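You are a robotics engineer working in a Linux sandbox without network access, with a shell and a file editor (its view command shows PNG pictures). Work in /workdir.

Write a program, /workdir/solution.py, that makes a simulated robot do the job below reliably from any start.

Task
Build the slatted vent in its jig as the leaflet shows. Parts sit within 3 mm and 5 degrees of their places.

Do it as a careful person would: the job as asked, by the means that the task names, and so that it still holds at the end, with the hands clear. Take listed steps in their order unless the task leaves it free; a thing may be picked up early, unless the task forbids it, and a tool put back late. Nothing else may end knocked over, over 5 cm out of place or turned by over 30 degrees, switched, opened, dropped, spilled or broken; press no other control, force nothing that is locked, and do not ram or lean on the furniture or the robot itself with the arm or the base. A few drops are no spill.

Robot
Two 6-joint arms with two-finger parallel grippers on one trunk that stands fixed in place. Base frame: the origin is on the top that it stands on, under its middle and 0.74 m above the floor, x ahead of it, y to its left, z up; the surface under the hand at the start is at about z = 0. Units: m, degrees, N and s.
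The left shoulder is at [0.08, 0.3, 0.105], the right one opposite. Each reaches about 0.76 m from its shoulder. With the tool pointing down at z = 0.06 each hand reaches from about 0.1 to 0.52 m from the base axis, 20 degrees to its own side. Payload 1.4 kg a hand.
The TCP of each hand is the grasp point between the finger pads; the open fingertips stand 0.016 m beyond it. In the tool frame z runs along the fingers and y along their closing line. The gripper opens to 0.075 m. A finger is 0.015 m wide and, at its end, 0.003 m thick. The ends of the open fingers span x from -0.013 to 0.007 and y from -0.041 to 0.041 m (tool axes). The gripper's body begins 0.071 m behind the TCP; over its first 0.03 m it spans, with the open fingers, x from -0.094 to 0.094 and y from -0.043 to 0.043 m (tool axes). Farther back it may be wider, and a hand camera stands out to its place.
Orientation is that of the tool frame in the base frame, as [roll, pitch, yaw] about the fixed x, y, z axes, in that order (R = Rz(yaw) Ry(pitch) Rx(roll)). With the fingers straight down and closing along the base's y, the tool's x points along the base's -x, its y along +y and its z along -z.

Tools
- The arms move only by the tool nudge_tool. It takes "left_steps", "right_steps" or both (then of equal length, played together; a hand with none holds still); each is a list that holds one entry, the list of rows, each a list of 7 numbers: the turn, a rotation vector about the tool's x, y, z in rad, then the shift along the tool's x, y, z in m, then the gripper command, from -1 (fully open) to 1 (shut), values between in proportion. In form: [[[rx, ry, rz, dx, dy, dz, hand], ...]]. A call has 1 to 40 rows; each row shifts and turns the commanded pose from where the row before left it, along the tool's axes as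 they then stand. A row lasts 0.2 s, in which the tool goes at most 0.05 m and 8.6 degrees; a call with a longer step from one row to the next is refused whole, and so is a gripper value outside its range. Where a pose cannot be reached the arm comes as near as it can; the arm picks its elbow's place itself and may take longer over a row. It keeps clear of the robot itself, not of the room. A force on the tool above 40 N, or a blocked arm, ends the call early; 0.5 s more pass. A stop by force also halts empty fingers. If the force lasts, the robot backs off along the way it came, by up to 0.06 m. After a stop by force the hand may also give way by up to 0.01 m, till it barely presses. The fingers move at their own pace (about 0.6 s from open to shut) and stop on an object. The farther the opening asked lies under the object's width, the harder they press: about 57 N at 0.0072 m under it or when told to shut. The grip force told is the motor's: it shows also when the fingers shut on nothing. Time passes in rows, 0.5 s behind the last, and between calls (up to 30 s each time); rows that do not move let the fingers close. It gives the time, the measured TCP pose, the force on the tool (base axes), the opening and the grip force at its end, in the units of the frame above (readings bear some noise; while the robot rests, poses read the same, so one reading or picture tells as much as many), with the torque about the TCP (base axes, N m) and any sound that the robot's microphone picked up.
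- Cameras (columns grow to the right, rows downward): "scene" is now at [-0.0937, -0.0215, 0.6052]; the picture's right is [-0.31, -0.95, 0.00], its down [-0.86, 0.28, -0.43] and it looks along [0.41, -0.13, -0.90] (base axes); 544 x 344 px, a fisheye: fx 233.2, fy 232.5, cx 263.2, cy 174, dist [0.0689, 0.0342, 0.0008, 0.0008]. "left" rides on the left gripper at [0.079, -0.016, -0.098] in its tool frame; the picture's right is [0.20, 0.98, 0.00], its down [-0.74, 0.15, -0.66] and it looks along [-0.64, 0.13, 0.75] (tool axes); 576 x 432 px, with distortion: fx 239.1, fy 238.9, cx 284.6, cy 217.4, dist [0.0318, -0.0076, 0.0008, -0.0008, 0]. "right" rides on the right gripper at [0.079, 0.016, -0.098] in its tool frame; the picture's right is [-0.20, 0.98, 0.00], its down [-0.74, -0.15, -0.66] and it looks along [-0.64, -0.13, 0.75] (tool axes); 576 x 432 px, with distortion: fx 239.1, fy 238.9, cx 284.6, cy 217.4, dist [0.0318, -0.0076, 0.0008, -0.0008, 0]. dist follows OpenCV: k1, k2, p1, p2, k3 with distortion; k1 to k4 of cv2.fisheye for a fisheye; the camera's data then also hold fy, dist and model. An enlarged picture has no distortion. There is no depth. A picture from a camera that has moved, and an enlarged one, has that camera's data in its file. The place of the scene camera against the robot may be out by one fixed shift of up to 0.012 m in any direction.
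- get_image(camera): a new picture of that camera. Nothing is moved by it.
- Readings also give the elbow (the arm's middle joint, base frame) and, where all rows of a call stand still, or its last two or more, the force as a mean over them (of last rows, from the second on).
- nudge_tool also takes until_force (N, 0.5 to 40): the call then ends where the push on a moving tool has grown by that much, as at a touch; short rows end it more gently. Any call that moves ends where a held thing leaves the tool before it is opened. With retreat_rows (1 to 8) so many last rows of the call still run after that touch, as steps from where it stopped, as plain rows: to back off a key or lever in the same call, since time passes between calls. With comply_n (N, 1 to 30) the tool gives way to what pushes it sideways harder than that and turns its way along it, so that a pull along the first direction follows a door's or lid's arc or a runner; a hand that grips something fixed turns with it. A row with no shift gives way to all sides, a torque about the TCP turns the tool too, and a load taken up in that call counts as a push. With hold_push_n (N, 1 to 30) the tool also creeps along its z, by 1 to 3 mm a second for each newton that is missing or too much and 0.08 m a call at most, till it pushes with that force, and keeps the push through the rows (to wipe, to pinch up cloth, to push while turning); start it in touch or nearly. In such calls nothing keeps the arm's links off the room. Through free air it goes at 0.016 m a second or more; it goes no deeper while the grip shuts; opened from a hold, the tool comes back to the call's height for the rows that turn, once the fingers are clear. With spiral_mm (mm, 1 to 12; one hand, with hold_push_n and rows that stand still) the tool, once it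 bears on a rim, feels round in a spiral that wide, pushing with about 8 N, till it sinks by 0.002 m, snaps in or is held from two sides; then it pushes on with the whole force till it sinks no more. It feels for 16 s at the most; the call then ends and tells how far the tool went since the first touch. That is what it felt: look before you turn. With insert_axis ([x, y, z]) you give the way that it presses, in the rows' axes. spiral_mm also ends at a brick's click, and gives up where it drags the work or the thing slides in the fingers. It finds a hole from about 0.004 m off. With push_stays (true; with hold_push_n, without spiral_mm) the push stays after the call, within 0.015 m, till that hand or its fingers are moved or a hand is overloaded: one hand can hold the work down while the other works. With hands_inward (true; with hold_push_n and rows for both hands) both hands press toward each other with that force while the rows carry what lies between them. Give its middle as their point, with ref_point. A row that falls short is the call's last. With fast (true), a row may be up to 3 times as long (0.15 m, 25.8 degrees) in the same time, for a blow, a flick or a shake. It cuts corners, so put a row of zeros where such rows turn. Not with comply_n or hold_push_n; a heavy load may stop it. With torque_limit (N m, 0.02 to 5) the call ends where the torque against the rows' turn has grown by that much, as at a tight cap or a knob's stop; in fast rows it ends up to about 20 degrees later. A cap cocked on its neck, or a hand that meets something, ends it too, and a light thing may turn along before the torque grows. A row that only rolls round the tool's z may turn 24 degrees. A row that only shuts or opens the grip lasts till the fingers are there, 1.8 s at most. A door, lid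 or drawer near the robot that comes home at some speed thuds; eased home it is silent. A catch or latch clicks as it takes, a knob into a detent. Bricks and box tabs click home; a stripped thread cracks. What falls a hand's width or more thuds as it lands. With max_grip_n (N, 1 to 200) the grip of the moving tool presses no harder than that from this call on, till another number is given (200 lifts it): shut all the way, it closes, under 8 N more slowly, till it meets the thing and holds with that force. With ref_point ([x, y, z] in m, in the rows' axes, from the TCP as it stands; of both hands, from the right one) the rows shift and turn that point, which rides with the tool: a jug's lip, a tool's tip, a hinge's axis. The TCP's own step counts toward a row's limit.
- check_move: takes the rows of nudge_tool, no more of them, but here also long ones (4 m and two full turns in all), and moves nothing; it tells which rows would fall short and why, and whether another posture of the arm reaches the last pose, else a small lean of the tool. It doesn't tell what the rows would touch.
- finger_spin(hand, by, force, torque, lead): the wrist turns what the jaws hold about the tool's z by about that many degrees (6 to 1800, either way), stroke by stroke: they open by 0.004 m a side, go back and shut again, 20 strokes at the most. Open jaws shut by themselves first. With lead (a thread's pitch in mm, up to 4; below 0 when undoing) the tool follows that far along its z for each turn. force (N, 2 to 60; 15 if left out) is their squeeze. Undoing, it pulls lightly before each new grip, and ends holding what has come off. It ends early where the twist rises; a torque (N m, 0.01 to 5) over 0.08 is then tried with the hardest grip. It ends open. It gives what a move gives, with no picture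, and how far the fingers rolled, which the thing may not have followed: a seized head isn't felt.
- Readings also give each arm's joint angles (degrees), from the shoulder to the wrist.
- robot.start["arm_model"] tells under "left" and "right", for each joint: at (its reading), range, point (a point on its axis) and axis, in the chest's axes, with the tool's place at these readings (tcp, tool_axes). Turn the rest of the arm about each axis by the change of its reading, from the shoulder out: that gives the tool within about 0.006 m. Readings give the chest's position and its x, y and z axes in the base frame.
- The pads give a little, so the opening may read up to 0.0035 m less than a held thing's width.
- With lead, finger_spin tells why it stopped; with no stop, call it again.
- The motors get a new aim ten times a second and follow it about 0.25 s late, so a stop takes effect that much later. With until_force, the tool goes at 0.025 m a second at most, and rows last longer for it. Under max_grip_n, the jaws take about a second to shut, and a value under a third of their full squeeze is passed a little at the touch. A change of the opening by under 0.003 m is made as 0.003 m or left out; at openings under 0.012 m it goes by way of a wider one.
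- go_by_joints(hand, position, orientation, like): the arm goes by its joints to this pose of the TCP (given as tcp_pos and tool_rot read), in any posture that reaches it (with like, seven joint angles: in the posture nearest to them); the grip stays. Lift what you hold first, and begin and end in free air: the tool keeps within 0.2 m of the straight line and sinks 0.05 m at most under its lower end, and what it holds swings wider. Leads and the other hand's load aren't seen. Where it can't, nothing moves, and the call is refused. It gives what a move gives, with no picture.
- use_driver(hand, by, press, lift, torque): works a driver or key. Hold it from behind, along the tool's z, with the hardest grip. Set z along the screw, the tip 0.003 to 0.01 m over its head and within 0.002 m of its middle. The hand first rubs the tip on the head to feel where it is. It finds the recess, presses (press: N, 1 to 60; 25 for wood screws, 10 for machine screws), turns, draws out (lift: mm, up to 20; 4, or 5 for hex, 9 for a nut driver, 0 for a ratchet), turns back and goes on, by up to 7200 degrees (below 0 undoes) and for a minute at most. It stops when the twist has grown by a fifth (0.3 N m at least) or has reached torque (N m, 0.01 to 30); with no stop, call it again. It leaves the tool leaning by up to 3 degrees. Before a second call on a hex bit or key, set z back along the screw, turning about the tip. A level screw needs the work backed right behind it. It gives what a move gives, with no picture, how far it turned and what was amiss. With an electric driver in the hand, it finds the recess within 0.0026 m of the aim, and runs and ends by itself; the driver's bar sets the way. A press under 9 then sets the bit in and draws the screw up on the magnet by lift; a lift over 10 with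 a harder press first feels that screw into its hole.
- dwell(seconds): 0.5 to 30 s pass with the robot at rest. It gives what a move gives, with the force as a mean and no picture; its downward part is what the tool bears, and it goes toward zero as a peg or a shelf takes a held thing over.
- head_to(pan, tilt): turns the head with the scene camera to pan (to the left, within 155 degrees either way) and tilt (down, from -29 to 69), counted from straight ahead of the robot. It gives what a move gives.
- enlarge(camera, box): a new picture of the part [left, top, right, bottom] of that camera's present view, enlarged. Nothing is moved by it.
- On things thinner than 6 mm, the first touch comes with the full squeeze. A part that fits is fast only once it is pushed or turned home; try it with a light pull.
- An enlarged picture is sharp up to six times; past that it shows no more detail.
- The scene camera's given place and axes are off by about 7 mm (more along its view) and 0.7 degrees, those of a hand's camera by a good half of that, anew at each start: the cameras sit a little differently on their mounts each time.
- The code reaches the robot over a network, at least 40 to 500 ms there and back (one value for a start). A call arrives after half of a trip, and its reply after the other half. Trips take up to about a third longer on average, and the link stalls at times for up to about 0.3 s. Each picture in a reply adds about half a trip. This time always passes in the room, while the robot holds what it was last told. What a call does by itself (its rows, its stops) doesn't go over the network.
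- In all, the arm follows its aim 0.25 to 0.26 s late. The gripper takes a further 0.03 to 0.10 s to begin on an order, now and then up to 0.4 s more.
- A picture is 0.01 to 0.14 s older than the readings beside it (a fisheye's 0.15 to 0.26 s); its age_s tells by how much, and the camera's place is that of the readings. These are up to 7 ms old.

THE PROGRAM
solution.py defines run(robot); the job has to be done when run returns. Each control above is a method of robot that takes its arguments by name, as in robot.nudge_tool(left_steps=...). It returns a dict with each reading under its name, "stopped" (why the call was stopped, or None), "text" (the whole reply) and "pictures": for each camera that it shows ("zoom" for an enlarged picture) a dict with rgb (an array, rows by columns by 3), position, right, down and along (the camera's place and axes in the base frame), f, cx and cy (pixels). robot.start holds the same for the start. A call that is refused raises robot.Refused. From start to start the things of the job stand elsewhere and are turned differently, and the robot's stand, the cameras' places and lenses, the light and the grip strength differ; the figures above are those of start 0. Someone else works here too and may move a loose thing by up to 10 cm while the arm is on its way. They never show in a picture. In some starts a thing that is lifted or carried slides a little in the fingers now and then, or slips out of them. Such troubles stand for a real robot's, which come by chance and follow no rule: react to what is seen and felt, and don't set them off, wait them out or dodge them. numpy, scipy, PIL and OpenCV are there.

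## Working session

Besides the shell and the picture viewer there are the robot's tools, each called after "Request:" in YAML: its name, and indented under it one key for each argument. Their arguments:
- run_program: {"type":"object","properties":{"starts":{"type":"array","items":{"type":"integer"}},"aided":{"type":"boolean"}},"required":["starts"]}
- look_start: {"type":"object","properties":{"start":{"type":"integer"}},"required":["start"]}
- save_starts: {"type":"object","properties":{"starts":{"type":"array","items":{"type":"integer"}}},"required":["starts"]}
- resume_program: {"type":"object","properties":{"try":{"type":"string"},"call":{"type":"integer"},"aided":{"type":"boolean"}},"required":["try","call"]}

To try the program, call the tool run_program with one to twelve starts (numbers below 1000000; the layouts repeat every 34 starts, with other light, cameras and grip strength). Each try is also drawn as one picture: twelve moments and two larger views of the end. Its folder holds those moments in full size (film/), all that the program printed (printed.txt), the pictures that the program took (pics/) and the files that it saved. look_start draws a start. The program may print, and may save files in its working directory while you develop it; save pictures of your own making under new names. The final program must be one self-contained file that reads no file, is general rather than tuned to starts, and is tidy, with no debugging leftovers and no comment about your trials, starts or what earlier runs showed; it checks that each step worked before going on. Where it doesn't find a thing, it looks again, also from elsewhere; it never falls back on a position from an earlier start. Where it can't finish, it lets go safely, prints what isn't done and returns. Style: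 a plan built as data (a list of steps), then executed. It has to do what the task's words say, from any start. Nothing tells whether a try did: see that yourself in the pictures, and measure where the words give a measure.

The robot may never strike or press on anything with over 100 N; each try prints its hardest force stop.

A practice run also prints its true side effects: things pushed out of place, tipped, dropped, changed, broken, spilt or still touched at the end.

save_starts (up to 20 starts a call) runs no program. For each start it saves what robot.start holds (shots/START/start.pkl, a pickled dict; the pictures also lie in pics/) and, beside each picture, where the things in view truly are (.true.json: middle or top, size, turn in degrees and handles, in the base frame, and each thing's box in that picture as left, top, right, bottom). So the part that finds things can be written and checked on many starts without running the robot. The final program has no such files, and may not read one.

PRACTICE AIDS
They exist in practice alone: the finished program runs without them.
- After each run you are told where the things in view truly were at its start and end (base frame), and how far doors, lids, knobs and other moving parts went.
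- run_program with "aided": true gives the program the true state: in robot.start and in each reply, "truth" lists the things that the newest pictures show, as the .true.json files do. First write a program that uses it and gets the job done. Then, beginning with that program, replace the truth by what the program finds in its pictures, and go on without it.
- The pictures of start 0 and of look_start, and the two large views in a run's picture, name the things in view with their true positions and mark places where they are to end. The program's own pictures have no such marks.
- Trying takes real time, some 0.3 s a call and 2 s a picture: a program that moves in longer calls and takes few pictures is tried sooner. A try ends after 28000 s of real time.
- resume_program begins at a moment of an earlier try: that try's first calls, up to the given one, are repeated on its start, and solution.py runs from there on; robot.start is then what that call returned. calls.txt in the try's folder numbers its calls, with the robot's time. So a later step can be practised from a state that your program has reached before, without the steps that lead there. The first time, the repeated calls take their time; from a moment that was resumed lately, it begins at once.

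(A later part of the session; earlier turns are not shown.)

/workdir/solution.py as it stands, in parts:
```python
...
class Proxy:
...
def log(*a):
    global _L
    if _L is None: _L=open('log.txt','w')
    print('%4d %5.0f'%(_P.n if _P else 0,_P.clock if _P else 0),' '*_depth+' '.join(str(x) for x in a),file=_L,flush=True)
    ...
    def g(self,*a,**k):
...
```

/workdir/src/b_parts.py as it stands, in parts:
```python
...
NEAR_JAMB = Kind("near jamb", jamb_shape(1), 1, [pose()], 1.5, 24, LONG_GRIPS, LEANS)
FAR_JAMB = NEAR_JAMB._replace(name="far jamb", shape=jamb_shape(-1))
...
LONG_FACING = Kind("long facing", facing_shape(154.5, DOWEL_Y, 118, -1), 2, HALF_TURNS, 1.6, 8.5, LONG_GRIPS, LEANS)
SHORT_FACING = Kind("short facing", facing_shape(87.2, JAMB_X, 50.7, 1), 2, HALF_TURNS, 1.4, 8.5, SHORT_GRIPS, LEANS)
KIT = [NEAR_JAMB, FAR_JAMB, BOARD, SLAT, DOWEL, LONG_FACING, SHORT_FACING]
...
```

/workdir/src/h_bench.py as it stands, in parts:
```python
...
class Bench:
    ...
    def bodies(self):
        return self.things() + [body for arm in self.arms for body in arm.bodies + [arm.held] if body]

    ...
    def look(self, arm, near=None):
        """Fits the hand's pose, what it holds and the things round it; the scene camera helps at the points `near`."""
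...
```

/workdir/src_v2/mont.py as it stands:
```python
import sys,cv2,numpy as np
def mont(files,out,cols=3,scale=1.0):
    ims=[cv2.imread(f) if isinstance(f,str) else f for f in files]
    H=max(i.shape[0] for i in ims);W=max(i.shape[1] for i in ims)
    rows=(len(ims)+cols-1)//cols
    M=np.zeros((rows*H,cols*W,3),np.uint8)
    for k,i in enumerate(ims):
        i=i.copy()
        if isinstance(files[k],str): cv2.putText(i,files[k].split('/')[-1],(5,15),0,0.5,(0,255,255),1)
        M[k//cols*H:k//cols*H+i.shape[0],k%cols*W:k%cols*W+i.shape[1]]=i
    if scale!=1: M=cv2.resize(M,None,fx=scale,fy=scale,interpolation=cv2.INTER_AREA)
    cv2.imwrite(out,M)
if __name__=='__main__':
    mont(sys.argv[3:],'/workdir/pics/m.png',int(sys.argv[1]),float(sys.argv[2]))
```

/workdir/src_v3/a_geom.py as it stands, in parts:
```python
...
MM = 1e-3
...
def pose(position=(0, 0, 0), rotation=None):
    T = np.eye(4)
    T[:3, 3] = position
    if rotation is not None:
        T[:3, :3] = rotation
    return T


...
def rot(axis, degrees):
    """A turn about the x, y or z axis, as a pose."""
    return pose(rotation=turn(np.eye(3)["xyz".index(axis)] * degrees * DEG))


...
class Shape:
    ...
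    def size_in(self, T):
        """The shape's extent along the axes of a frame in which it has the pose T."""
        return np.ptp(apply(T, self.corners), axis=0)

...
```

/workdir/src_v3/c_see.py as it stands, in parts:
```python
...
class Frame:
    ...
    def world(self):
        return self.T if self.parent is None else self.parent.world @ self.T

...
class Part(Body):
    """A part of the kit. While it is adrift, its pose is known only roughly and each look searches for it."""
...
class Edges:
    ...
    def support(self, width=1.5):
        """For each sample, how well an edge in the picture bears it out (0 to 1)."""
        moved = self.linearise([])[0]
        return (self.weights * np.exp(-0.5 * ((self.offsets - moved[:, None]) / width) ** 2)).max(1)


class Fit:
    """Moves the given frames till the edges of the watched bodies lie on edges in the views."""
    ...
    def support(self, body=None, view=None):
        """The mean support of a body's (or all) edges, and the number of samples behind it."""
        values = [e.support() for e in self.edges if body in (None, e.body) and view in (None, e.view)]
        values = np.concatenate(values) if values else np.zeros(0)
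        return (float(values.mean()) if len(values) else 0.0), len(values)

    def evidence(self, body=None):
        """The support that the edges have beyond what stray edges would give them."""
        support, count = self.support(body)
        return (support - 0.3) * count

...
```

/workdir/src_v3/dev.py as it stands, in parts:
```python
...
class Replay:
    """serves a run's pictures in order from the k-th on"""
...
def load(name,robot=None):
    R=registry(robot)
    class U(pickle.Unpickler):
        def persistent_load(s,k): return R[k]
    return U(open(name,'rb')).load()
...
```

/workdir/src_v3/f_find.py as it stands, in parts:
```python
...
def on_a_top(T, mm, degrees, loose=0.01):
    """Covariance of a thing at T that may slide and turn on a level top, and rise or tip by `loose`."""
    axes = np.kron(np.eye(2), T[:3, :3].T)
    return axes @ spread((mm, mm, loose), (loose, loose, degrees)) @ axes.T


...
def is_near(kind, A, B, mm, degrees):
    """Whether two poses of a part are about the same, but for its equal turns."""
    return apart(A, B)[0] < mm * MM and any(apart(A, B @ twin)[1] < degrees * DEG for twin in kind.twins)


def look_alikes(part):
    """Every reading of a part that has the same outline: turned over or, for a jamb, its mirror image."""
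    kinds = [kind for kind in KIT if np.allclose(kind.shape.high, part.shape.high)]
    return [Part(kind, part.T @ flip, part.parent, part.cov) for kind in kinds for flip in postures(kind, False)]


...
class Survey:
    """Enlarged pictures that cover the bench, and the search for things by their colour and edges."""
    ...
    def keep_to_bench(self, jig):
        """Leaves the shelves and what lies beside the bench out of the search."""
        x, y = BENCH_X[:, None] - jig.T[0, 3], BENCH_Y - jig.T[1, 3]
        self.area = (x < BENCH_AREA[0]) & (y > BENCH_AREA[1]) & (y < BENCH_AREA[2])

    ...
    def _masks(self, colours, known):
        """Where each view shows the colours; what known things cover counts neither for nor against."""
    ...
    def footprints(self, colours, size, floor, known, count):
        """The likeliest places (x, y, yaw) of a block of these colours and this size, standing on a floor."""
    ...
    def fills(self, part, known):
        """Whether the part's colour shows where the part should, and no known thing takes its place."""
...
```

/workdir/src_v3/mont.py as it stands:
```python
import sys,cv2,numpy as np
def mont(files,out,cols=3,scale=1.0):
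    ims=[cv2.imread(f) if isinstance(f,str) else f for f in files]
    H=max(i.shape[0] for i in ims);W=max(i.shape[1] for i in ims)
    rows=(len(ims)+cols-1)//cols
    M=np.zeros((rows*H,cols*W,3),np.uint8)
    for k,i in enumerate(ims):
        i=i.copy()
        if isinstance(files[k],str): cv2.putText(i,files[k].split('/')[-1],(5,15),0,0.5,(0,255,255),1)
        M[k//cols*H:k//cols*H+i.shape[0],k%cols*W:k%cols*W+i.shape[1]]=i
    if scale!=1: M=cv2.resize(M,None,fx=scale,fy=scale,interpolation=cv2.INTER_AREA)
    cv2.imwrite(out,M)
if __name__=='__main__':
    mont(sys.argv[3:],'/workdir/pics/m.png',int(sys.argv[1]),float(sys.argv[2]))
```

View /workdir/pics/m.png

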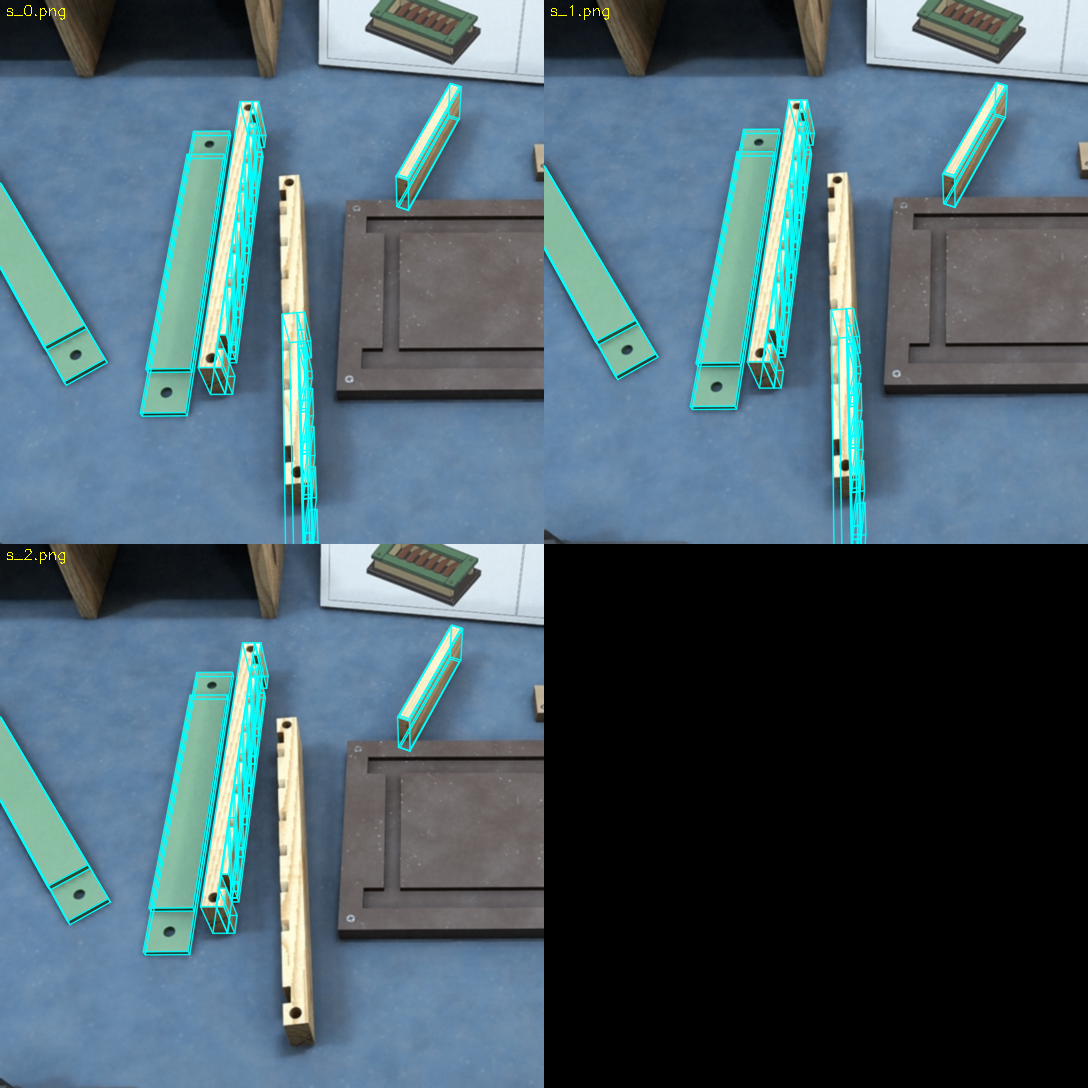

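```bash
cd /workdir && cat > /tmp/s5.py <<'E'
exec(open('/workdir/src/dev.py').read())
for a in sys.argv[2:]:
    run,call=a.split(':'); B,views=load(f'/workdir/runs/{run}/survey_{call}.pkl'); B.mistaken=[]
    kind=[k for k in KIT if k.name==sys.argv[1]][0]
    B.loose=[p for p in B.loose if p.kind is not kind]
    S=Survey(views,[]); S.keep_to_bench(B.jig); known=B.bodies(); size=kind.shape.size_in(pose())
    for x,y,yaw in S.footprints([kind.shape.colour],size,0,known,6):
        T=pose((x,y,size[2]/2))@rot('z',yaw); g=Part(kind,T,cov=on_a_top(T,4,3))
        f=Fit(views,[g],known+[g],[g]).run((14,5),search=True); print(a,'%.0f %.0f %.0f'%(x*1e3,y*1e3,yaw),'sup %.2f/%d'%f.support(),g.T[:3,3]*1e3,end=' | ')
        for o in look_alikes(g):
            f=Fit(views,[o],known+[o],[o]).run((4,)); print(o.name[0],int(o.T[2,2]),'%.2f/%d %.0f'%(*f.support(),f.evidence()),S.fills(o,known),end='; ')
        print()
    m=S._masks([kind.shape.colour],known); cv2.imwrite('pics/m.png',np.hstack([np.uint8(np.clip(x,0,1)*255) for x in m[1:]]))
E
python3 /tmp/s5.py "near jamb" 021_start2:23 021_start2:65
```

```text
021_start2:23 277 101 5 sup 0.87/249 [275.14 100.97  23.  ] | n 0 0.87/249 142 True; n 0 0.68/310 117 True; n 0 0.68/323 124 True; n 0 0.86/179 101 True; f 0 0.68/310 119 True; f 0 0.78/300 144 True; f 0 0.86/179 101 True; f 0 0.71/311 126 True; 
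021_start2:23 432 117 5 sup 0.33/234 [421.83 116.9   23.  ] | n 0 0.34/236 9 False; n 0 0.31/248 4 False; n 0 0.38/254 20 False; n 0 0.38/167 13 False; f 0 0.30/306 -1 False; f 0 0.33/268 8 False; f 0 0.38/167 13 False; f 0 0.35/295 14 False; 
021_start2:23 355 108 5 sup 0.46/245 [346.78 108.77  23.  ] | n 0 0.47/245 41 True; n 0 0.41/282 32 True; n 0 0.51/291 61 True; n 0 0.49/176 34 True; f 0 0.41/310 35 True; f 0 0.47/296 51 True; f 0 0.49/176 34 True; f 0 0.51/303 63 True; 
021_start2:23 333 107 8 sup 0.49/246 [325.27 106.42  23.  ] | n 0 0.49/246 46 True; n 0 0.44/289 41 True; n 0 0.54/302 71 True; n 0 0.53/177 41 True; f 0 0.45/310 45 True; f 0 0.47/299 50 True; f 0 0.53/177 41 True; f 0 0.54/305 74 True; 
021_start2:23 122 86 5 sup 0.53/144 [123.98  84.68  23.  ] | n 0 0.54/143 34 True; n 0 0.46/179 29 True; n 0 0.52/185 41 True; n 0 0.63/95 31 True; f 0 0.48/175 31 True; f 0 0.53/151 34 True; f 0 0.63/95 31 True; f 0 0.54/180 43 True; 
021_start2:23 160 87 8 sup 0.56/165 [162.1   88.73  23.  ] | n 0 0.56/165 42 True; n 0 0.51/208 43 True; n 0 0.56/222 58 True; n 0 0.66/108 39 True; f 0 0.50/208 41 True; f 0 0.56/180 47 True; f 0 0.66/108 39 True; f 0 0.57/220 59 True; 
021_start2:65 273 105 8 sup 0.87/250 [273.45 104.25  23.  ] | n 0 0.87/250 142 True; n 0 0.67/310 116 True; n 0 0.67/323 120 True; n 0 0.86/179 101 True; f 0 0.68/310 118 True; f 0 0.78/301 144 True; f 0 0.86/179 101 True; f 0 0.70/311 125 True; 
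021_start2:65 418 122 8 sup 0.35/239 [409.09 119.5   23.  ] | n 0 0.35/239 12 False; n 0 0.33/249 8 True; n 0 0.38/256 21 True; n 0 0.38/170 14 True; f 0 0.31/307 4 True; f 0 0.36/277 16 False; f 0 0.38/170 14 True; f 0 0.37/296 22 True; 
021_start2:65 388 118 8 sup 0.38/244 [385.2  116.95  23.  ] | n 0 0.38/244 20 True; n 0 0.36/266 16 True; n 0 0.44/275 39 True; n 0 0.41/175 20 True; f 0 0.35/310 15 True; f 0 0.38/285 23 True; f 0 0.41/175 20 True; f 0 0.42/299 35 True; 
021_start2:65 332 111 8 sup 0.48/246 [325.38 110.12  23.  ] | n 0 0.49/246 47 True; n 0 0.43/289 39 True; n 0 0.52/301 67 True; n 0 0.53/177 41 True; f 0 0.44/310 43 True; f 0 0.46/299 49 True; f 0 0.53/177 41 True; f 0 0.54/305 72 True; 
021_start2:65 160 90 8 sup 0.55/165 [160.34  91.47  23.  ] | n 0 0.55/167 42 True; n 0 0.49/214 41 True; n 0 0.55/225 55 True; n 0 0.64/110 38 True; f 0 0.48/213 39 True; f 0 0.54/184 45 True; f 0 0.64/110 38 True; f 0 0.55/224 56 True; 
021_start2:65 124 89 5 sup 0.52/149 [126.76  87.75  23.  ] | n 0 0.52/149 32 True; n 0 0.47/184 32 True; n 0 0.52/191 43 True; n 0 0.60/98 29 True; f 0 0.46/184 29 True; f 0 0.51/158 33 True; f 0 0.60/98 29 True; f 0 0.53/191 44 True; 
```

View /workdir/pics/m.png

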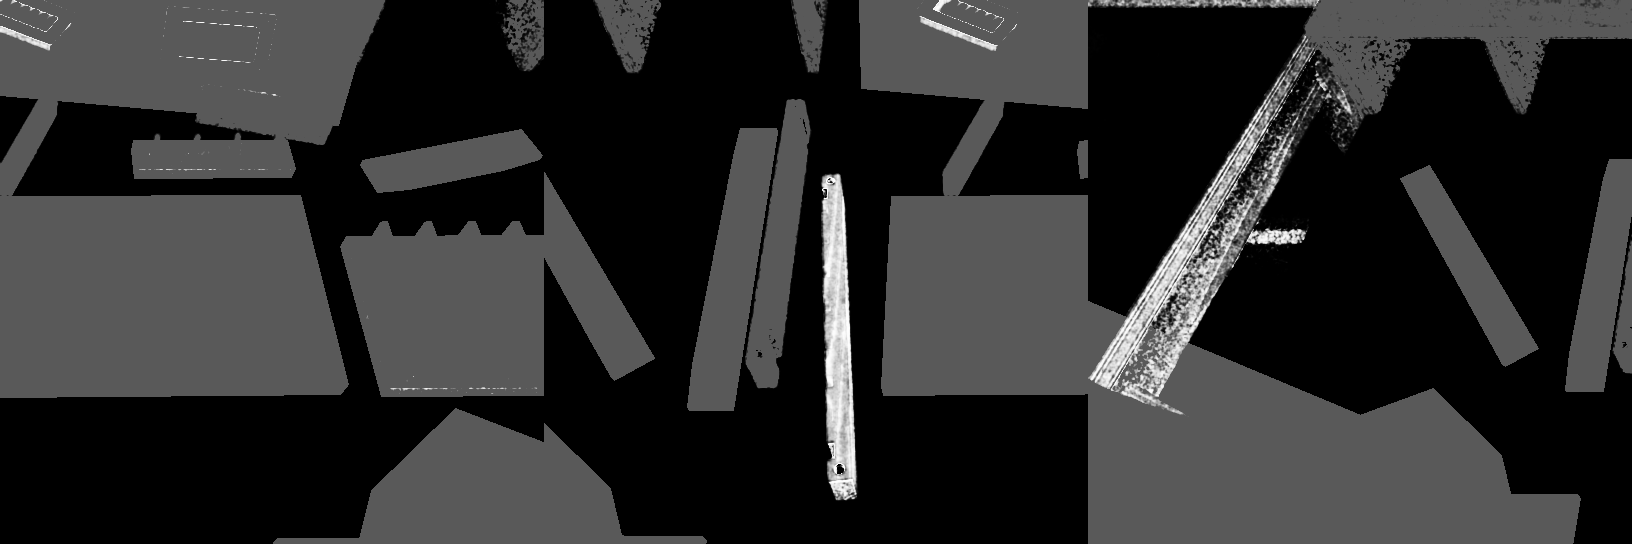

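```bash
cd /workdir && cat > /tmp/s6.py <<'E'
exec(open('/workdir/src/dev.py').read())
import re
def table(views,part,others):
    fits=[Fit(views,[o],others+[o],[o]).run((4,)) for o in look_alikes(part)]
    S=np.array([f.support() for f in fits]); sc=(S[:,0]-0.65*S[:,0].max())*S[:,1]
    true=[i for i,f in enumerate(fits) if f.watched[0].kind is part.kind and is_near(part.kind,f.watched[0].T,part.T,10,20)][0]
    rest=np.delete(np.arange(len(sc)),true); j=rest[np.argmax(sc[rest])]; o=fits[j].watched[0]
    return '%.0f/%.0f%s'%(sc[true],sc[j],'u' if (o.T[2,2]<0) else '')
for run in sys.argv[1:]:
    d=f'/workdir/runs/{run}'; L=open(d+'/log.txt').read().splitlines()
    B,views=load(sorted(glob.glob(d+'/survey_*.pkl'),key=lambda f:int(f.split('_')[-1][:-4]))[0])
    out=[p.name[0]+p.name.split()[1][0]+':'+table(views,p,[b for b in B.bodies() if b is not p]) for p in B.loose if p.kind in (NEAR_JAMB,FAR_JAMB,LONG_FACING,SHORT_FACING)]
    out.append('|')
    for i,l in enumerate(L):
        if ' PICK ' in l and ('jamb' in l or 'facing' in l):
            c=int([m for m in L[i:] if ' look ' in m][0].split()[0]); b,arm,a,pics,st=load(d+'/lk/%04d.pkl'%c)
            arm.robot=b.robot=Replay(run,pics); fit=b.look(arm)
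            xyz=np.array([float(v) for v in re.findall(r'-?\d+\.',l[l.index('['):l.index(']')])])*MM
            p=min(b.loose,key=lambda p:np.linalg.norm(p.world[:3,3]-xyz))
            out.append(p.name[0]+p.name.split()[1][0]+':'+table(fit.views,p,[x for x in b.bodies() if x is not p]))
    print(run,' '.join(out),flush=True)
E
(python3 /tmp/s6.py $(ls runs | grep ^020) > /tmp/a.txt 2>&1 & python3 /tmp/s6.py $(ls runs | grep ^021) > /tmp/b.txt 2>&1; wait); cat /tmp/a.txt /tmp/b.txt
```

```text
020_start0 nj:211/147 fj:162/145 lf:86/40u lf:73/26u sf:61/6u sf:81/-1u | nj:58/56u nj:38/49u fj:57/58u lf:28/22u lf:26/15u sf:31/4u sf:29/5u
020_start1 nj:156/108 fj:134/135 lf:96/42u lf:27/11u sf:70/-3u sf:62/-3u | nj:49/41u fj:46/51u lf:30/22u lf:28/17u sf:34/5u sf:25/8u sf:29/5u
020_start12 nj:88/69 fj:88/108 lf:106/57u lf:90/41u sf:40/1u sf:66/-0u | nj:45/34 fj:32/37 lf:26/14u lf:25/10u sf:26/2u sf:30/5u
020_start14 nj:139/91 fj:161/148 lf:107/50u lf:47/14u sf:84/-5u sf:60/0u | nj:39/30 fj:45/46u lf:28/22u lf:26/17u sf:32/4u sf:21/10u sf:32/2u
020_start15 nj:165/117 fj:148/138 lf:55/26u lf:54/17u sf:66/-1u sf:69/5u | nj:45/37u fj:44/49u lf:29/22u lf:27/17u sf:33/5u sf:31/8u
020_start16 nj:174/126u fj:73/55 lf:52/20u lf:85/35u sf:57/-4u sf:78/-1u | nj:46/41 fj:33/47u lf:30/23u lf:30/17u
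020_start17 nj:143/96u fj:152/141 lf:37/21u lf:114/55u sf:70/-2u sf:68/-2u | nj:34/30 fj:42/35u lf:28/22u lf:26/16u sf:31/5u sf:29/4u
020_start18 nj:139/97u fj:147/150 lf:76/45u lf:46/17u sf:63/5u sf:82/-6u | nj:42/38 fj:40/41 lf:27/19u lf:25/12u sf:23/1u sf:28/3u
020_start4 nj:77/53u fj:146/115 lf:110/62u lf:93/38u sf:74/9u sf:74/3u | nj:33/38u fj:53/45 lf:27/16u lf:24/11u sf:28/0u sf:22/-1u
020_start6 nj:97/75 fj:117/135 lf:110/57u lf:77/27u sf:76/-2u sf:79/0u | nj:37/28 fj:46/49u lf:27/20u lf:24/12u sf:21/-1u sf:28/3u
020_start7 nj:129/82 fj:167/150 lf:104/51u lf:50/8u sf:37/8u sf:59/-4u | nj:33/28 fj:58/61u lf:27/20u lf:26/15u sf:31/4u sf:27/5u
020_start9 nj:163/116u fj:145/140 lf:50/24u lf:110/54u sf:65/5u sf:49/-0u | nj:42/38u fj:47/53u lf:27/20u lf:25/15u sf:32/5u sf:35/10u
021_start10 nj:143/97u fj:141/144 lf:107/44u lf:43/16u sf:70/-1u sf:78/-20u | nj:46/39 fj:35/36u
021_start11 nj:156/112 fj:148/144 lf:111/56u lf:68/15u sf:73/-3u sf:67/-2u | nj:49/41u nj:46/38u fj:36/43u lf:28/22u lf:28/20u lf:28/23u lf:26/17u sf:35/6u sf:23/9u
021_start13 nj:173/123u fj:163/145 lf:108/61u lf:73/28u sf:41/-6u sf:57/1u | nj:44/57u nj:39/60u fj:47/54u fj:39/41u fj:39/40u
021_start16 nj:174/126u fj:73/55 lf:50/17u lf:85/35u sf:57/-5u sf:78/2u | nj:46/41 fj:35/46u lf:28/21u lf:30/17u sf:31/6u sf:28/1u sf:29/6u
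021_start17 nj:143/96u fj:156/142 lf:36/19u lf:114/56u sf:70/-0u sf:68/0u | nj:33/29 fj:53/52u lf:28/20u lf:25/15u lf:26/19u sf:35/6u sf:28/5u sf:26/2u
021_start18 nj:141/97u fj:148/150 lf:76/46u lf:46/15u sf:63/6u sf:82/-2u | nj:42/38 fj:63/67u
021_start19 nj:104/77 fj:141/147 lf:99/48u lf:105/52u sf:54/2u sf:84/-1u | nj:43/37 fj:37/35u
021_start2 nj:26/26u fj:83/101 lf:74/58u lf:100/46u sf:82/-8u sf:38/-4u | nj:11/26u nj:43/31 fj:49/49u lf:26/15u lf:23/12u lf:23/10u sf:22/2u sf:28/7u
021_start3 nj:156/108 fj:131/138 lf:30/16u lf:78/46u sf:60/1u sf:61/3u | nj:39/32 fj:47/48u lf:29/21u lf:25/14u lf:21/16u sf:32/4u sf:29/2u
021_start4 nj:77/53u fj:146/115 lf:110/62u lf:93/38u sf:74/9u sf:74/2u | nj:34/34u fj:55/47 lf:26/17u lf:24/12u sf:28/1u sf:22/-1u sf:23/11u sf:25/-3u sf:22/-3u sf:33/6u sf:22/1u
021_start5 nj:144/100u fj:137/142 lf:37/22u lf:106/49u sf:72/1u sf:62/-8u | nj:41/34 fj:47/34 lf:28/22u lf:27/21u lf:26/18u sf:33/5u sf:32/4u
021_start8 nj:151/107 fj:131/140 lf:109/51u lf:35/16u sf:54/-4u sf:40/-1u | nj:48/41 fj:45/51u lf:28/20u lf:27/17u lf:23/8u sf:33/9u sf:29/6u
```

```bash
cd /workdir && sed -n '/^class Solid/,$p' src/a_geom.py
```

```text
(no output)
```

```bash
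cd /workdir && ls && wc -l src/*.py && cat src/a_geom.py src/b_parts.py
```

```text
ev
lg
lg2
pics
runs
shots
sm
solution.py
src
src_v1
src_v2
src_v3
start0
   197 src/a_geom.py
   137 src/b_parts.py
     9 src/build.py
   297 src/c_see.py
    61 src/d_kin.py
   182 src/debug.py
    65 src/dev.py
   252 src/e_arm.py
     4 src/ed.py
   254 src/f_find.py
    58 src/g_plan.py
   257 src/h_bench.py
   414 src/i_grip.py
   381 src/j_do.py
    21 src/kin0.py
    14 src/mont.py
    49 src/sim0.py
     7 src/truth.py
    16 src/x8.py
    23 src/x9.py
    45 src/xl2.py
    44 src/xlib.py
  2787 total
"""Builds the slatted vent in its jig: jambs, end boards, slats, dowels, long and short facings.

Everything on the bench is a polyhedral model whose pose is fitted to edges in the pictures.
The same fits tell where the hands truly are, so each part is steered by sight to its seat.
"""
import itertools
from collections import Counter, namedtuple

import cv2
import numpy as np
from scipy.optimize import least_squares, linprog
from scipy.spatial import ConvexHull
from scipy.spatial.transform import Rotation

MM = 1e-3
DEG = np.pi / 180
HANDS = ("left", "right")
UP = np.array([0, 0, 1.0])


# ---------------------------------------------------------------- poses

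def pose(position=(0, 0, 0), rotation=None):
    T = np.eye(4)
    T[:3, 3] = position
    if rotation is not None:
        T[:3, :3] = rotation
    return T


def turn(vector):
    return cv2.Rodrigues(np.array(vector, float))[0]


def turn_of(R):
    return Rotation.from_matrix(R[:3, :3]).as_rotvec()


def rot(axis, degrees):
    """A turn about the x, y or z axis, as a pose."""
    return pose(rotation=turn(np.eye(3)["xyz".index(axis)] * degrees * DEG))


def inv(T):
    return pose(-T[:3, :3].T @ T[:3, 3], T[:3, :3].T)


def apply(T, points):
    return np.asarray(points) @ T[:3, :3].T + T[:3, 3]


def step_pose(six):
    """The pose of a step given as shift and rotation vector."""
    return pose(six[:3], turn(six[3:]))


def step_between(A, B):
    """The step from A to B, in A's axes."""
    D = inv(A) @ B
    return np.r_[D[:3, 3], turn_of(D)]


def apart(A, B):
    """Distance and angle between two poses."""
    step = step_between(A, B)
    return np.linalg.norm(step[:3]), np.linalg.norm(step[3:])


def blend(A, B, share):
    return A @ step_pose(step_between(A, B) * share)


def shifted(T, offset):
    return pose(offset) @ T


def unit(vectors):
    vectors = np.asarray(vectors, float)
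    return vectors / (np.linalg.norm(vectors, axis=-1, keepdims=True) + 1e-12)


def spread(mm, degrees):
    """Covariance of a pose from standard deviations (one each, or one for every axis)."""
    return np.diag(np.r_[np.ones(3) * mm * MM, np.ones(3) * degrees * DEG] ** 2 + 1e-14)


def spread_from(T, cov):
    """The covariance of a frame that rides at T in another frame with the given covariance."""
    back = inv(T)
    effect = np.kron(np.eye(2), back[:3, :3])
    effect[:3, 3:] = np.cross(back[:3, 3], back[:3, :3].T).T
    return effect @ cov @ effect.T


# ---------------------------------------------------------------- shapes

def box(xs, ys, zs):
    return np.array(list(itertools.product(xs, ys, zs)), float)


def prism(outline, axis, span):
    """An outline in the other two axes, drawn out along the given one."""
    return np.array([np.insert(np.array(p, float), axis, s) for p in outline for s in span])


def rod(radius, span):
    angles = np.arange(16) * np.pi / 8
    return prism(radius * np.c_[np.cos(angles), np.sin(angles)], 2, span)


class Convex:
    """A convex solid: its corners, its face planes and its edges."""

    def __init__(self, corners):
        hull = ConvexHull(corners)
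        self.corners = corners[hull.vertices]
        _, first, face = np.unique(hull.equations.round(6) + 0.0, axis=0,
                                   return_index=True, return_inverse=True)
        self.planes = hull.equations[first]
        face = face.ravel()
        self.edges = []
        for i, neighbours in enumerate(hull.neighbors):
            for k, j in enumerate(neighbours):
                if i < j and face[i] != face[j]:
                    a, b = corners[np.delete(hull.simplices[i], k)]
                    self.edges.append((a, b, hull.equations[i, :3], hull.equations[j, :3]))


class Shape:
    """A union of convex solids (given in mm), with sample points along its true edges."""

    def __init__(self, solids, colour, holes=(), pitch=4.0):
        self.solids = [Convex(np.array(s, float) * MM) for s in solids]
        self.colour = colour
        self.corners = np.vstack([s.corners for s in self.solids])
        self.low, self.high = self.corners.min(0), self.corners.max(0)
        self.planes = np.vstack([s.planes for s in self.solids])
        self.first_plane = np.cumsum([0] + [len(s.planes) for s in self.solids[:-1]])
        rows = np.vstack([self._sample_edge(*edge, pitch * MM)
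                          for solid in self.solids for edge in solid.edges])
        rows = self._true_edges(rows)
        self.is_rim = np.r_[np.zeros(len(rows), bool), np.ones(12 * len(holes), bool)]
        rows = np.vstack([rows] + [self._sample_rim(*hole) for hole in holes])
        self.points, self.reach, self.side_a, self.side_b = np.split(rows, 4, axis=1)
        self.is_smooth = (self.side_a * self.side_b).sum(1) > np.cos(24 * DEG)

    @staticmethod
    def _sample_edge(a, b, side_a, side_b, pitch):
        length = np.linalg.norm(b - a)
        if length < 0.9 * MM:
            return np.zeros((0, 12))
        count = int(np.ceil(length / (pitch * (1 + length / 0.3))))
        points = a + np.outer((np.arange(count) + 0.5) / count, b - a)
        return np.c_[points, np.tile(np.r_[(b - a) / count / 2, side_a, side_b], (count, 1))]

    @staticmethod
    def _sample_rim(centre, radius, up):
        angles = np.arange(12) * 30 * DEG
        out = np.c_[np.cos(angles), np.sin(angles), np.zeros(12)]
        return np.c_[(np.array(centre) + out * radius) * MM, np.cross([0, 0, 1], out) * 0.6 * MM,
                     np.tile([0, 0, up], (12, 1)), -out]

    def _true_edges(self, rows):
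        """Drops the samples on seams and in hollow corners, where solids meet."""
        if len(self.solids) == 1:
            return rows
        angles = (np.arange(16) + 0.5) * np.pi / 8
        u = rows[:, 6:9]
        v = np.cross(unit(rows[:, 3:6]), u)
        ring = rows[:, None, :3] + 0.05 * MM * (np.cos(angles)[:, None] * u[:, None]
                                                + np.sin(angles)[:, None] * v[:, None])
        filled = (self.depth(ring.reshape(-1, 3)) < 0).reshape(-1, 16).sum(1)
        return rows[filled < 8]

    def size_in(self, T):
        """The shape's extent along the axes of a frame in which it has the pose T."""
        return np.ptp(apply(T, self.corners), axis=0)

    def depth(self, points):
        """About the distance of points from the shape; negative inside."""
        heights = points @ self.planes[:, :3].T + self.planes[:, 3]
        return np.maximum.reduceat(heights, self.first_plane, axis=1).min(1)

    def cast(self, origin, rays):
        """How many ray lengths from the origin each ray first meets the shape (inf if never)."""
        found = np.full(len(rays), np.inf)
        with np.errstate(divide="ignore", invalid="ignore"):
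            t1, t2 = (self.low - origin) / rays, (self.high - origin) / rays
            leave = np.maximum(t1, t2).min(1)
            near = np.flatnonzero((np.minimum(t1, t2).max(1) <= leave) & (leave > 0))
            if len(near):
                slope = rays[near] @ self.planes[:, :3].T + 1e-15
                t = -(self.planes[:, :3] @ origin + self.planes[:, 3]) / slope
                enter = np.maximum.reduceat(np.where(slope < 0, t, -np.inf), self.first_plane, axis=1)
                leave = np.minimum.reduceat(np.where(slope > 0, t, np.inf), self.first_plane, axis=1)
                found[near] = np.where((enter < leave) & (enter > 0), enter, np.inf).min(1)
        return found


# ---------------------------------------------------------------- the kit, in mm

# Mean and spread of each material's colour against the bench: red over blue, green, brightness (all logs).
COLOURS = {"bench": ((0, 0, -0.1), (0.09, 0.04, 0.5)),
           "jig": ((0.48, -0.065, -0.25), (0.06, 0.025, 0.4)),
           "holder": ((0.63, 0.01, -0.05), (0.08, 0.028, 0.4)),
           "pine": ((0.72, 0.07, 0.2), (0.13, 0.028, 0.45)),
           "cedar": ((1.12, -0.12, -0.5), (0.16, 0.05, 0.6)),
           "green": ((0.27, 0.3, 0), (0.1, 0.08, 0.6)),
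           "paper": ((0.35, -0.01, 0.55), (0.05, 0.025, 0.25)),
           "robot": ((0.31, -0.01, -0.6), (0.07, 0.03, 0.4))}

JIG_TOP, GROOVE_FLOOR, FRAME_TOP = 18.0, 12.0, 58.0
JAMB_X, BOARD_Y, DOWEL_Y = 69.2, 122.2, 136.6
SLAT_MOUTHS = 65.7 - 34.0 * np.arange(6)
SLAT_SLIDE = 52.0
DOWEL_SLIDE = 22.0


def both(half):
    return -half, half


def jig_shape():
    top = (GROOVE_FLOOR, JIG_TOP)
    solids = [box(both(98.1), both(165.3), (0, GROOVE_FLOOR)), box(both(59.6), both(115.4), top)]
    for s in (-1, 1):
        solids += [box((s * 78.75, s * 98.1), both(165.3), top), box(both(78.75), (s * 145.9, s * 165.3), top),
                   box(both(59.6), (s * 129.0, s * 145.9), top)]
    return Shape(solids, "jig")


def jamb_shape(side):
    """A jamb with its housings on the given side: two upright ones and six stopped ones at 45 degrees."""
    face, inner, outer, gap = (3 * side, 9 * side), 115.75, 128.6, 6.65 / np.sqrt(2)
    drop = SLAT_SLIDE / np.sqrt(2)
    low = 23 - drop - gap / 2
    solids = [box(both(145), (-9 * side, 3 * side), both(23)), box(both(inner), face, (-23, low)),
              box((-145, -outer), face, both(23)), box((outer, 145), face, both(23))]
    left = [(-inner, low), (-inner, 23)]
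    for mouth in -SLAT_MOUTHS:
        foot, stop = (mouth - gap - 23 + low, low), (mouth - drop + gap / 2, low)
        solids += [prism(left + [(mouth - gap, 23), foot], 1, face),
                   prism([foot, stop, (stop[0] - gap, low + gap)], 1, face)]
        left = [stop, (mouth + gap, 23)]
    solids.append(prism(left + [(inner, 23), (inner, low)], 1, face))
    return Shape(solids, "pine", [((x, 0, 23), 4.28, 1) for x in both(DOWEL_Y)], pitch=3)


def board_shape(half, ease, taper, colour):
    """A board whose top and bottom edges are eased all round."""
    x, y, z = half
    return Shape([np.vstack([box(both(x), both(y), both(z - taper)),
                             box(both(x - ease), both(y - ease), both(z))])], colour, pitch=3)


def dowel_shape():
    return Shape([np.vstack([rod(4.04, both(17.2)), rod(2.9, both(19))])], "pine", pitch=2)


def facing_shape(half, hole, lap, side):
    """A facing whose ends are halved; they keep the half on the given side."""
    return Shape([box(both(half), both(18), (0, 6 * side)), box(both(lap), both(18), (0, -6 * side))],
                 "green", [((x, 0, max(0, 6 * side)), 4.66, 1) for x in both(hole)])


# Twins are the turns that leave a part unchanged; play is how far off it may meet its seat and still go in.
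# The fingers reach grip_depth down its faces, at one of the offsets along it and with one of the leans.
Kind = namedtuple("Kind", "name shape count twins play grip_depth grip_offsets leans")
HALF_TURNS = [pose(), rot("z", 180)]
BOX_TURNS = HALF_TURNS + [rot("x", 180), rot("y", 180)]
ROD_TURNS = [rot("z", a) @ rot("x", b) for b in (0, 180) for a in range(0, 360, 15)]
LONG_GRIPS, SHORT_GRIPS = (0, 20, -20, 40, -40, 65, -65), (0, 15, -15, 35, -35)
LEANS = (0, 10, -10, 20, -20, 30, 40, 50)
NEAR_JAMB = Kind("near jamb", jamb_shape(1), 1, [pose()], 1.5, 24, LONG_GRIPS, LEANS)
FAR_JAMB = NEAR_JAMB._replace(name="far jamb", shape=jamb_shape(-1))
BOARD = Kind("end board", board_shape((65.55, 6, 23), 1.2, 1.6, "pine"), 2, BOX_TURNS, 1.4, 20, SHORT_GRIPS, LEANS)
SLAT = Kind("slat", board_shape((65.35, 3, 24), 1.1, 2.2, "cedar"), 6, BOX_TURNS, 1.9, 12, (0, 15, -15), LEANS)
DOWEL = Kind("dowel", dowel_shape(), 4, ROD_TURNS, 1.2, 11, (0,), (0, 10, 20, 30, 40))
LONG_FACING = Kind("long facing", facing_shape(154.5, DOWEL_Y, 118, -1), 2, HALF_TURNS, 1.6, 8.5, LONG_GRIPS, LEANS)
SHORT_FACING = Kind("short facing", facing_shape(87.2, JAMB_X, 50.7, 1), 2, HALF_TURNS, 1.4, 8.5, SHORT_GRIPS, LEANS)
KIT = [NEAR_JAMB, FAR_JAMB, BOARD, SLAT, DOWEL, LONG_FACING, SHORT_FACING]

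JIG = jig_shape()
Holder = namedtuple("Holder", "name shape kind places")
RACK = Holder("slat rack", Shape([box(both(76), both(113.8), (0, 15.7))], "holder"), SLAT,
              [pose((0, (95 - 38 * k) * MM, 28 * MM)) for k in range(6)])
BLOCK_HOLES = [57 - 38 * k for k in range(4)]
BLOCK = Holder("dowel block", Shape([box(both(18.1), both(76.3), (0, 14))], "holder",
                                    [((0, y, 14), 4.3, 1) for y in BLOCK_HOLES]), DOWEL,
               [pose((0, y * MM, 22 * MM)) for y in BLOCK_HOLES])
HOLDERS = (RACK, BLOCK)

# The bench's two shelves, from the jig; and the leaflet, from the middle of its foot.
SHELVES = [Shape([box((281, 530), side * np.array(ys), zs)], "pine", pitch=200) for side in (-1, 1)
           for ys, zs in (((248, 657), (115, 132)), ((248, 266), (0, 115)), ((441, 459), (0, 115)), ((637, 657), (0, 115)))]
SHELF_UNDERSIDE = 0.115
BENCH_AREA = (0.34, -0.585, 0.705)
LEAFLET = Shape([box((0, 60), both(230), (-30, 340))], "paper", pitch=200)
LEAFLET_LEAN = 23


# ---------------------------------------------------------------- the robot's own shapes, in mm

FINGERTIP = np.array([1, 0, 16]) * MM
FULL_OPENING = 0.075


def finger_shape(side, near_rail):
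    """A finger with its pad at y = 0; its carriage rides on the rail near the camera or on the other."""
    tip, knee = box((-4.9, 6.6), (0, 2.8), [16]), box((-29.5, 7.8), (0.8, 7.2), [-13])
    shoulder = box((-71.5, 7.2), (4.4, 24.4), [-52.7])
    solids = [np.vstack([tip, knee]), np.vstack([knee, shoulder]), box((-93, 7.2), (4.4, 24.4), (-62, -52.7)),
              box((-27.6, 7.2) if near_rail else (-93, -44.5), (-33.5, 24.4), (-67.7, -62))]
    return Shape([solid * [1, side, 1] for solid in solids], "robot", pitch=3)


def camera_shape(mount):
    """A hand's camera and the bar that carries it, in the tool's frame."""
    case = apply(mount, box(both(14), both(14), (-22, -3)) * MM) / MM
    joint = box(both(5.5), both(5.5), both(5.5))
    return Shape([case, np.vstack([joint + case.mean(0) - (0, 0, 3), joint + (-44, 0, -133)])], "robot", pitch=8)


FINGERS = {hand: [finger_shape(side, (side > 0) == (hand == "left")) for side in (-1, 1)] for hand in HANDS}
PALM = Shape([box((-96, 4), both(44), (-86, -69)), rod(34, (-190, -86)) + [-44, 0, 0],
              box((-95, -70), both(16), (-112, -86))], "robot", pitch=12)
STAND = [Shape([solid], "robot", pitch=200) for solid in (
    box(both(58), both(58), (0, 40)), box((-110, 30), both(35), (0, 660)),
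    box((25, 100), (190, 410), (0, 10)), box((25, 100), (-410, -190), (0, 10)))]
LINK_SHAPES = [Shape([solid], "robot", pitch=30) for solid in (
    box(both(60), both(60), (-105, 40)),
    box(both(45), both(50), (-40, 305)),
    np.vstack([box((-85, 40), both(45), (-40, 60)), box((-100, -20), both(45), (270, 280))]),
    box(both(70), both(42), (-35, 110)))]
```

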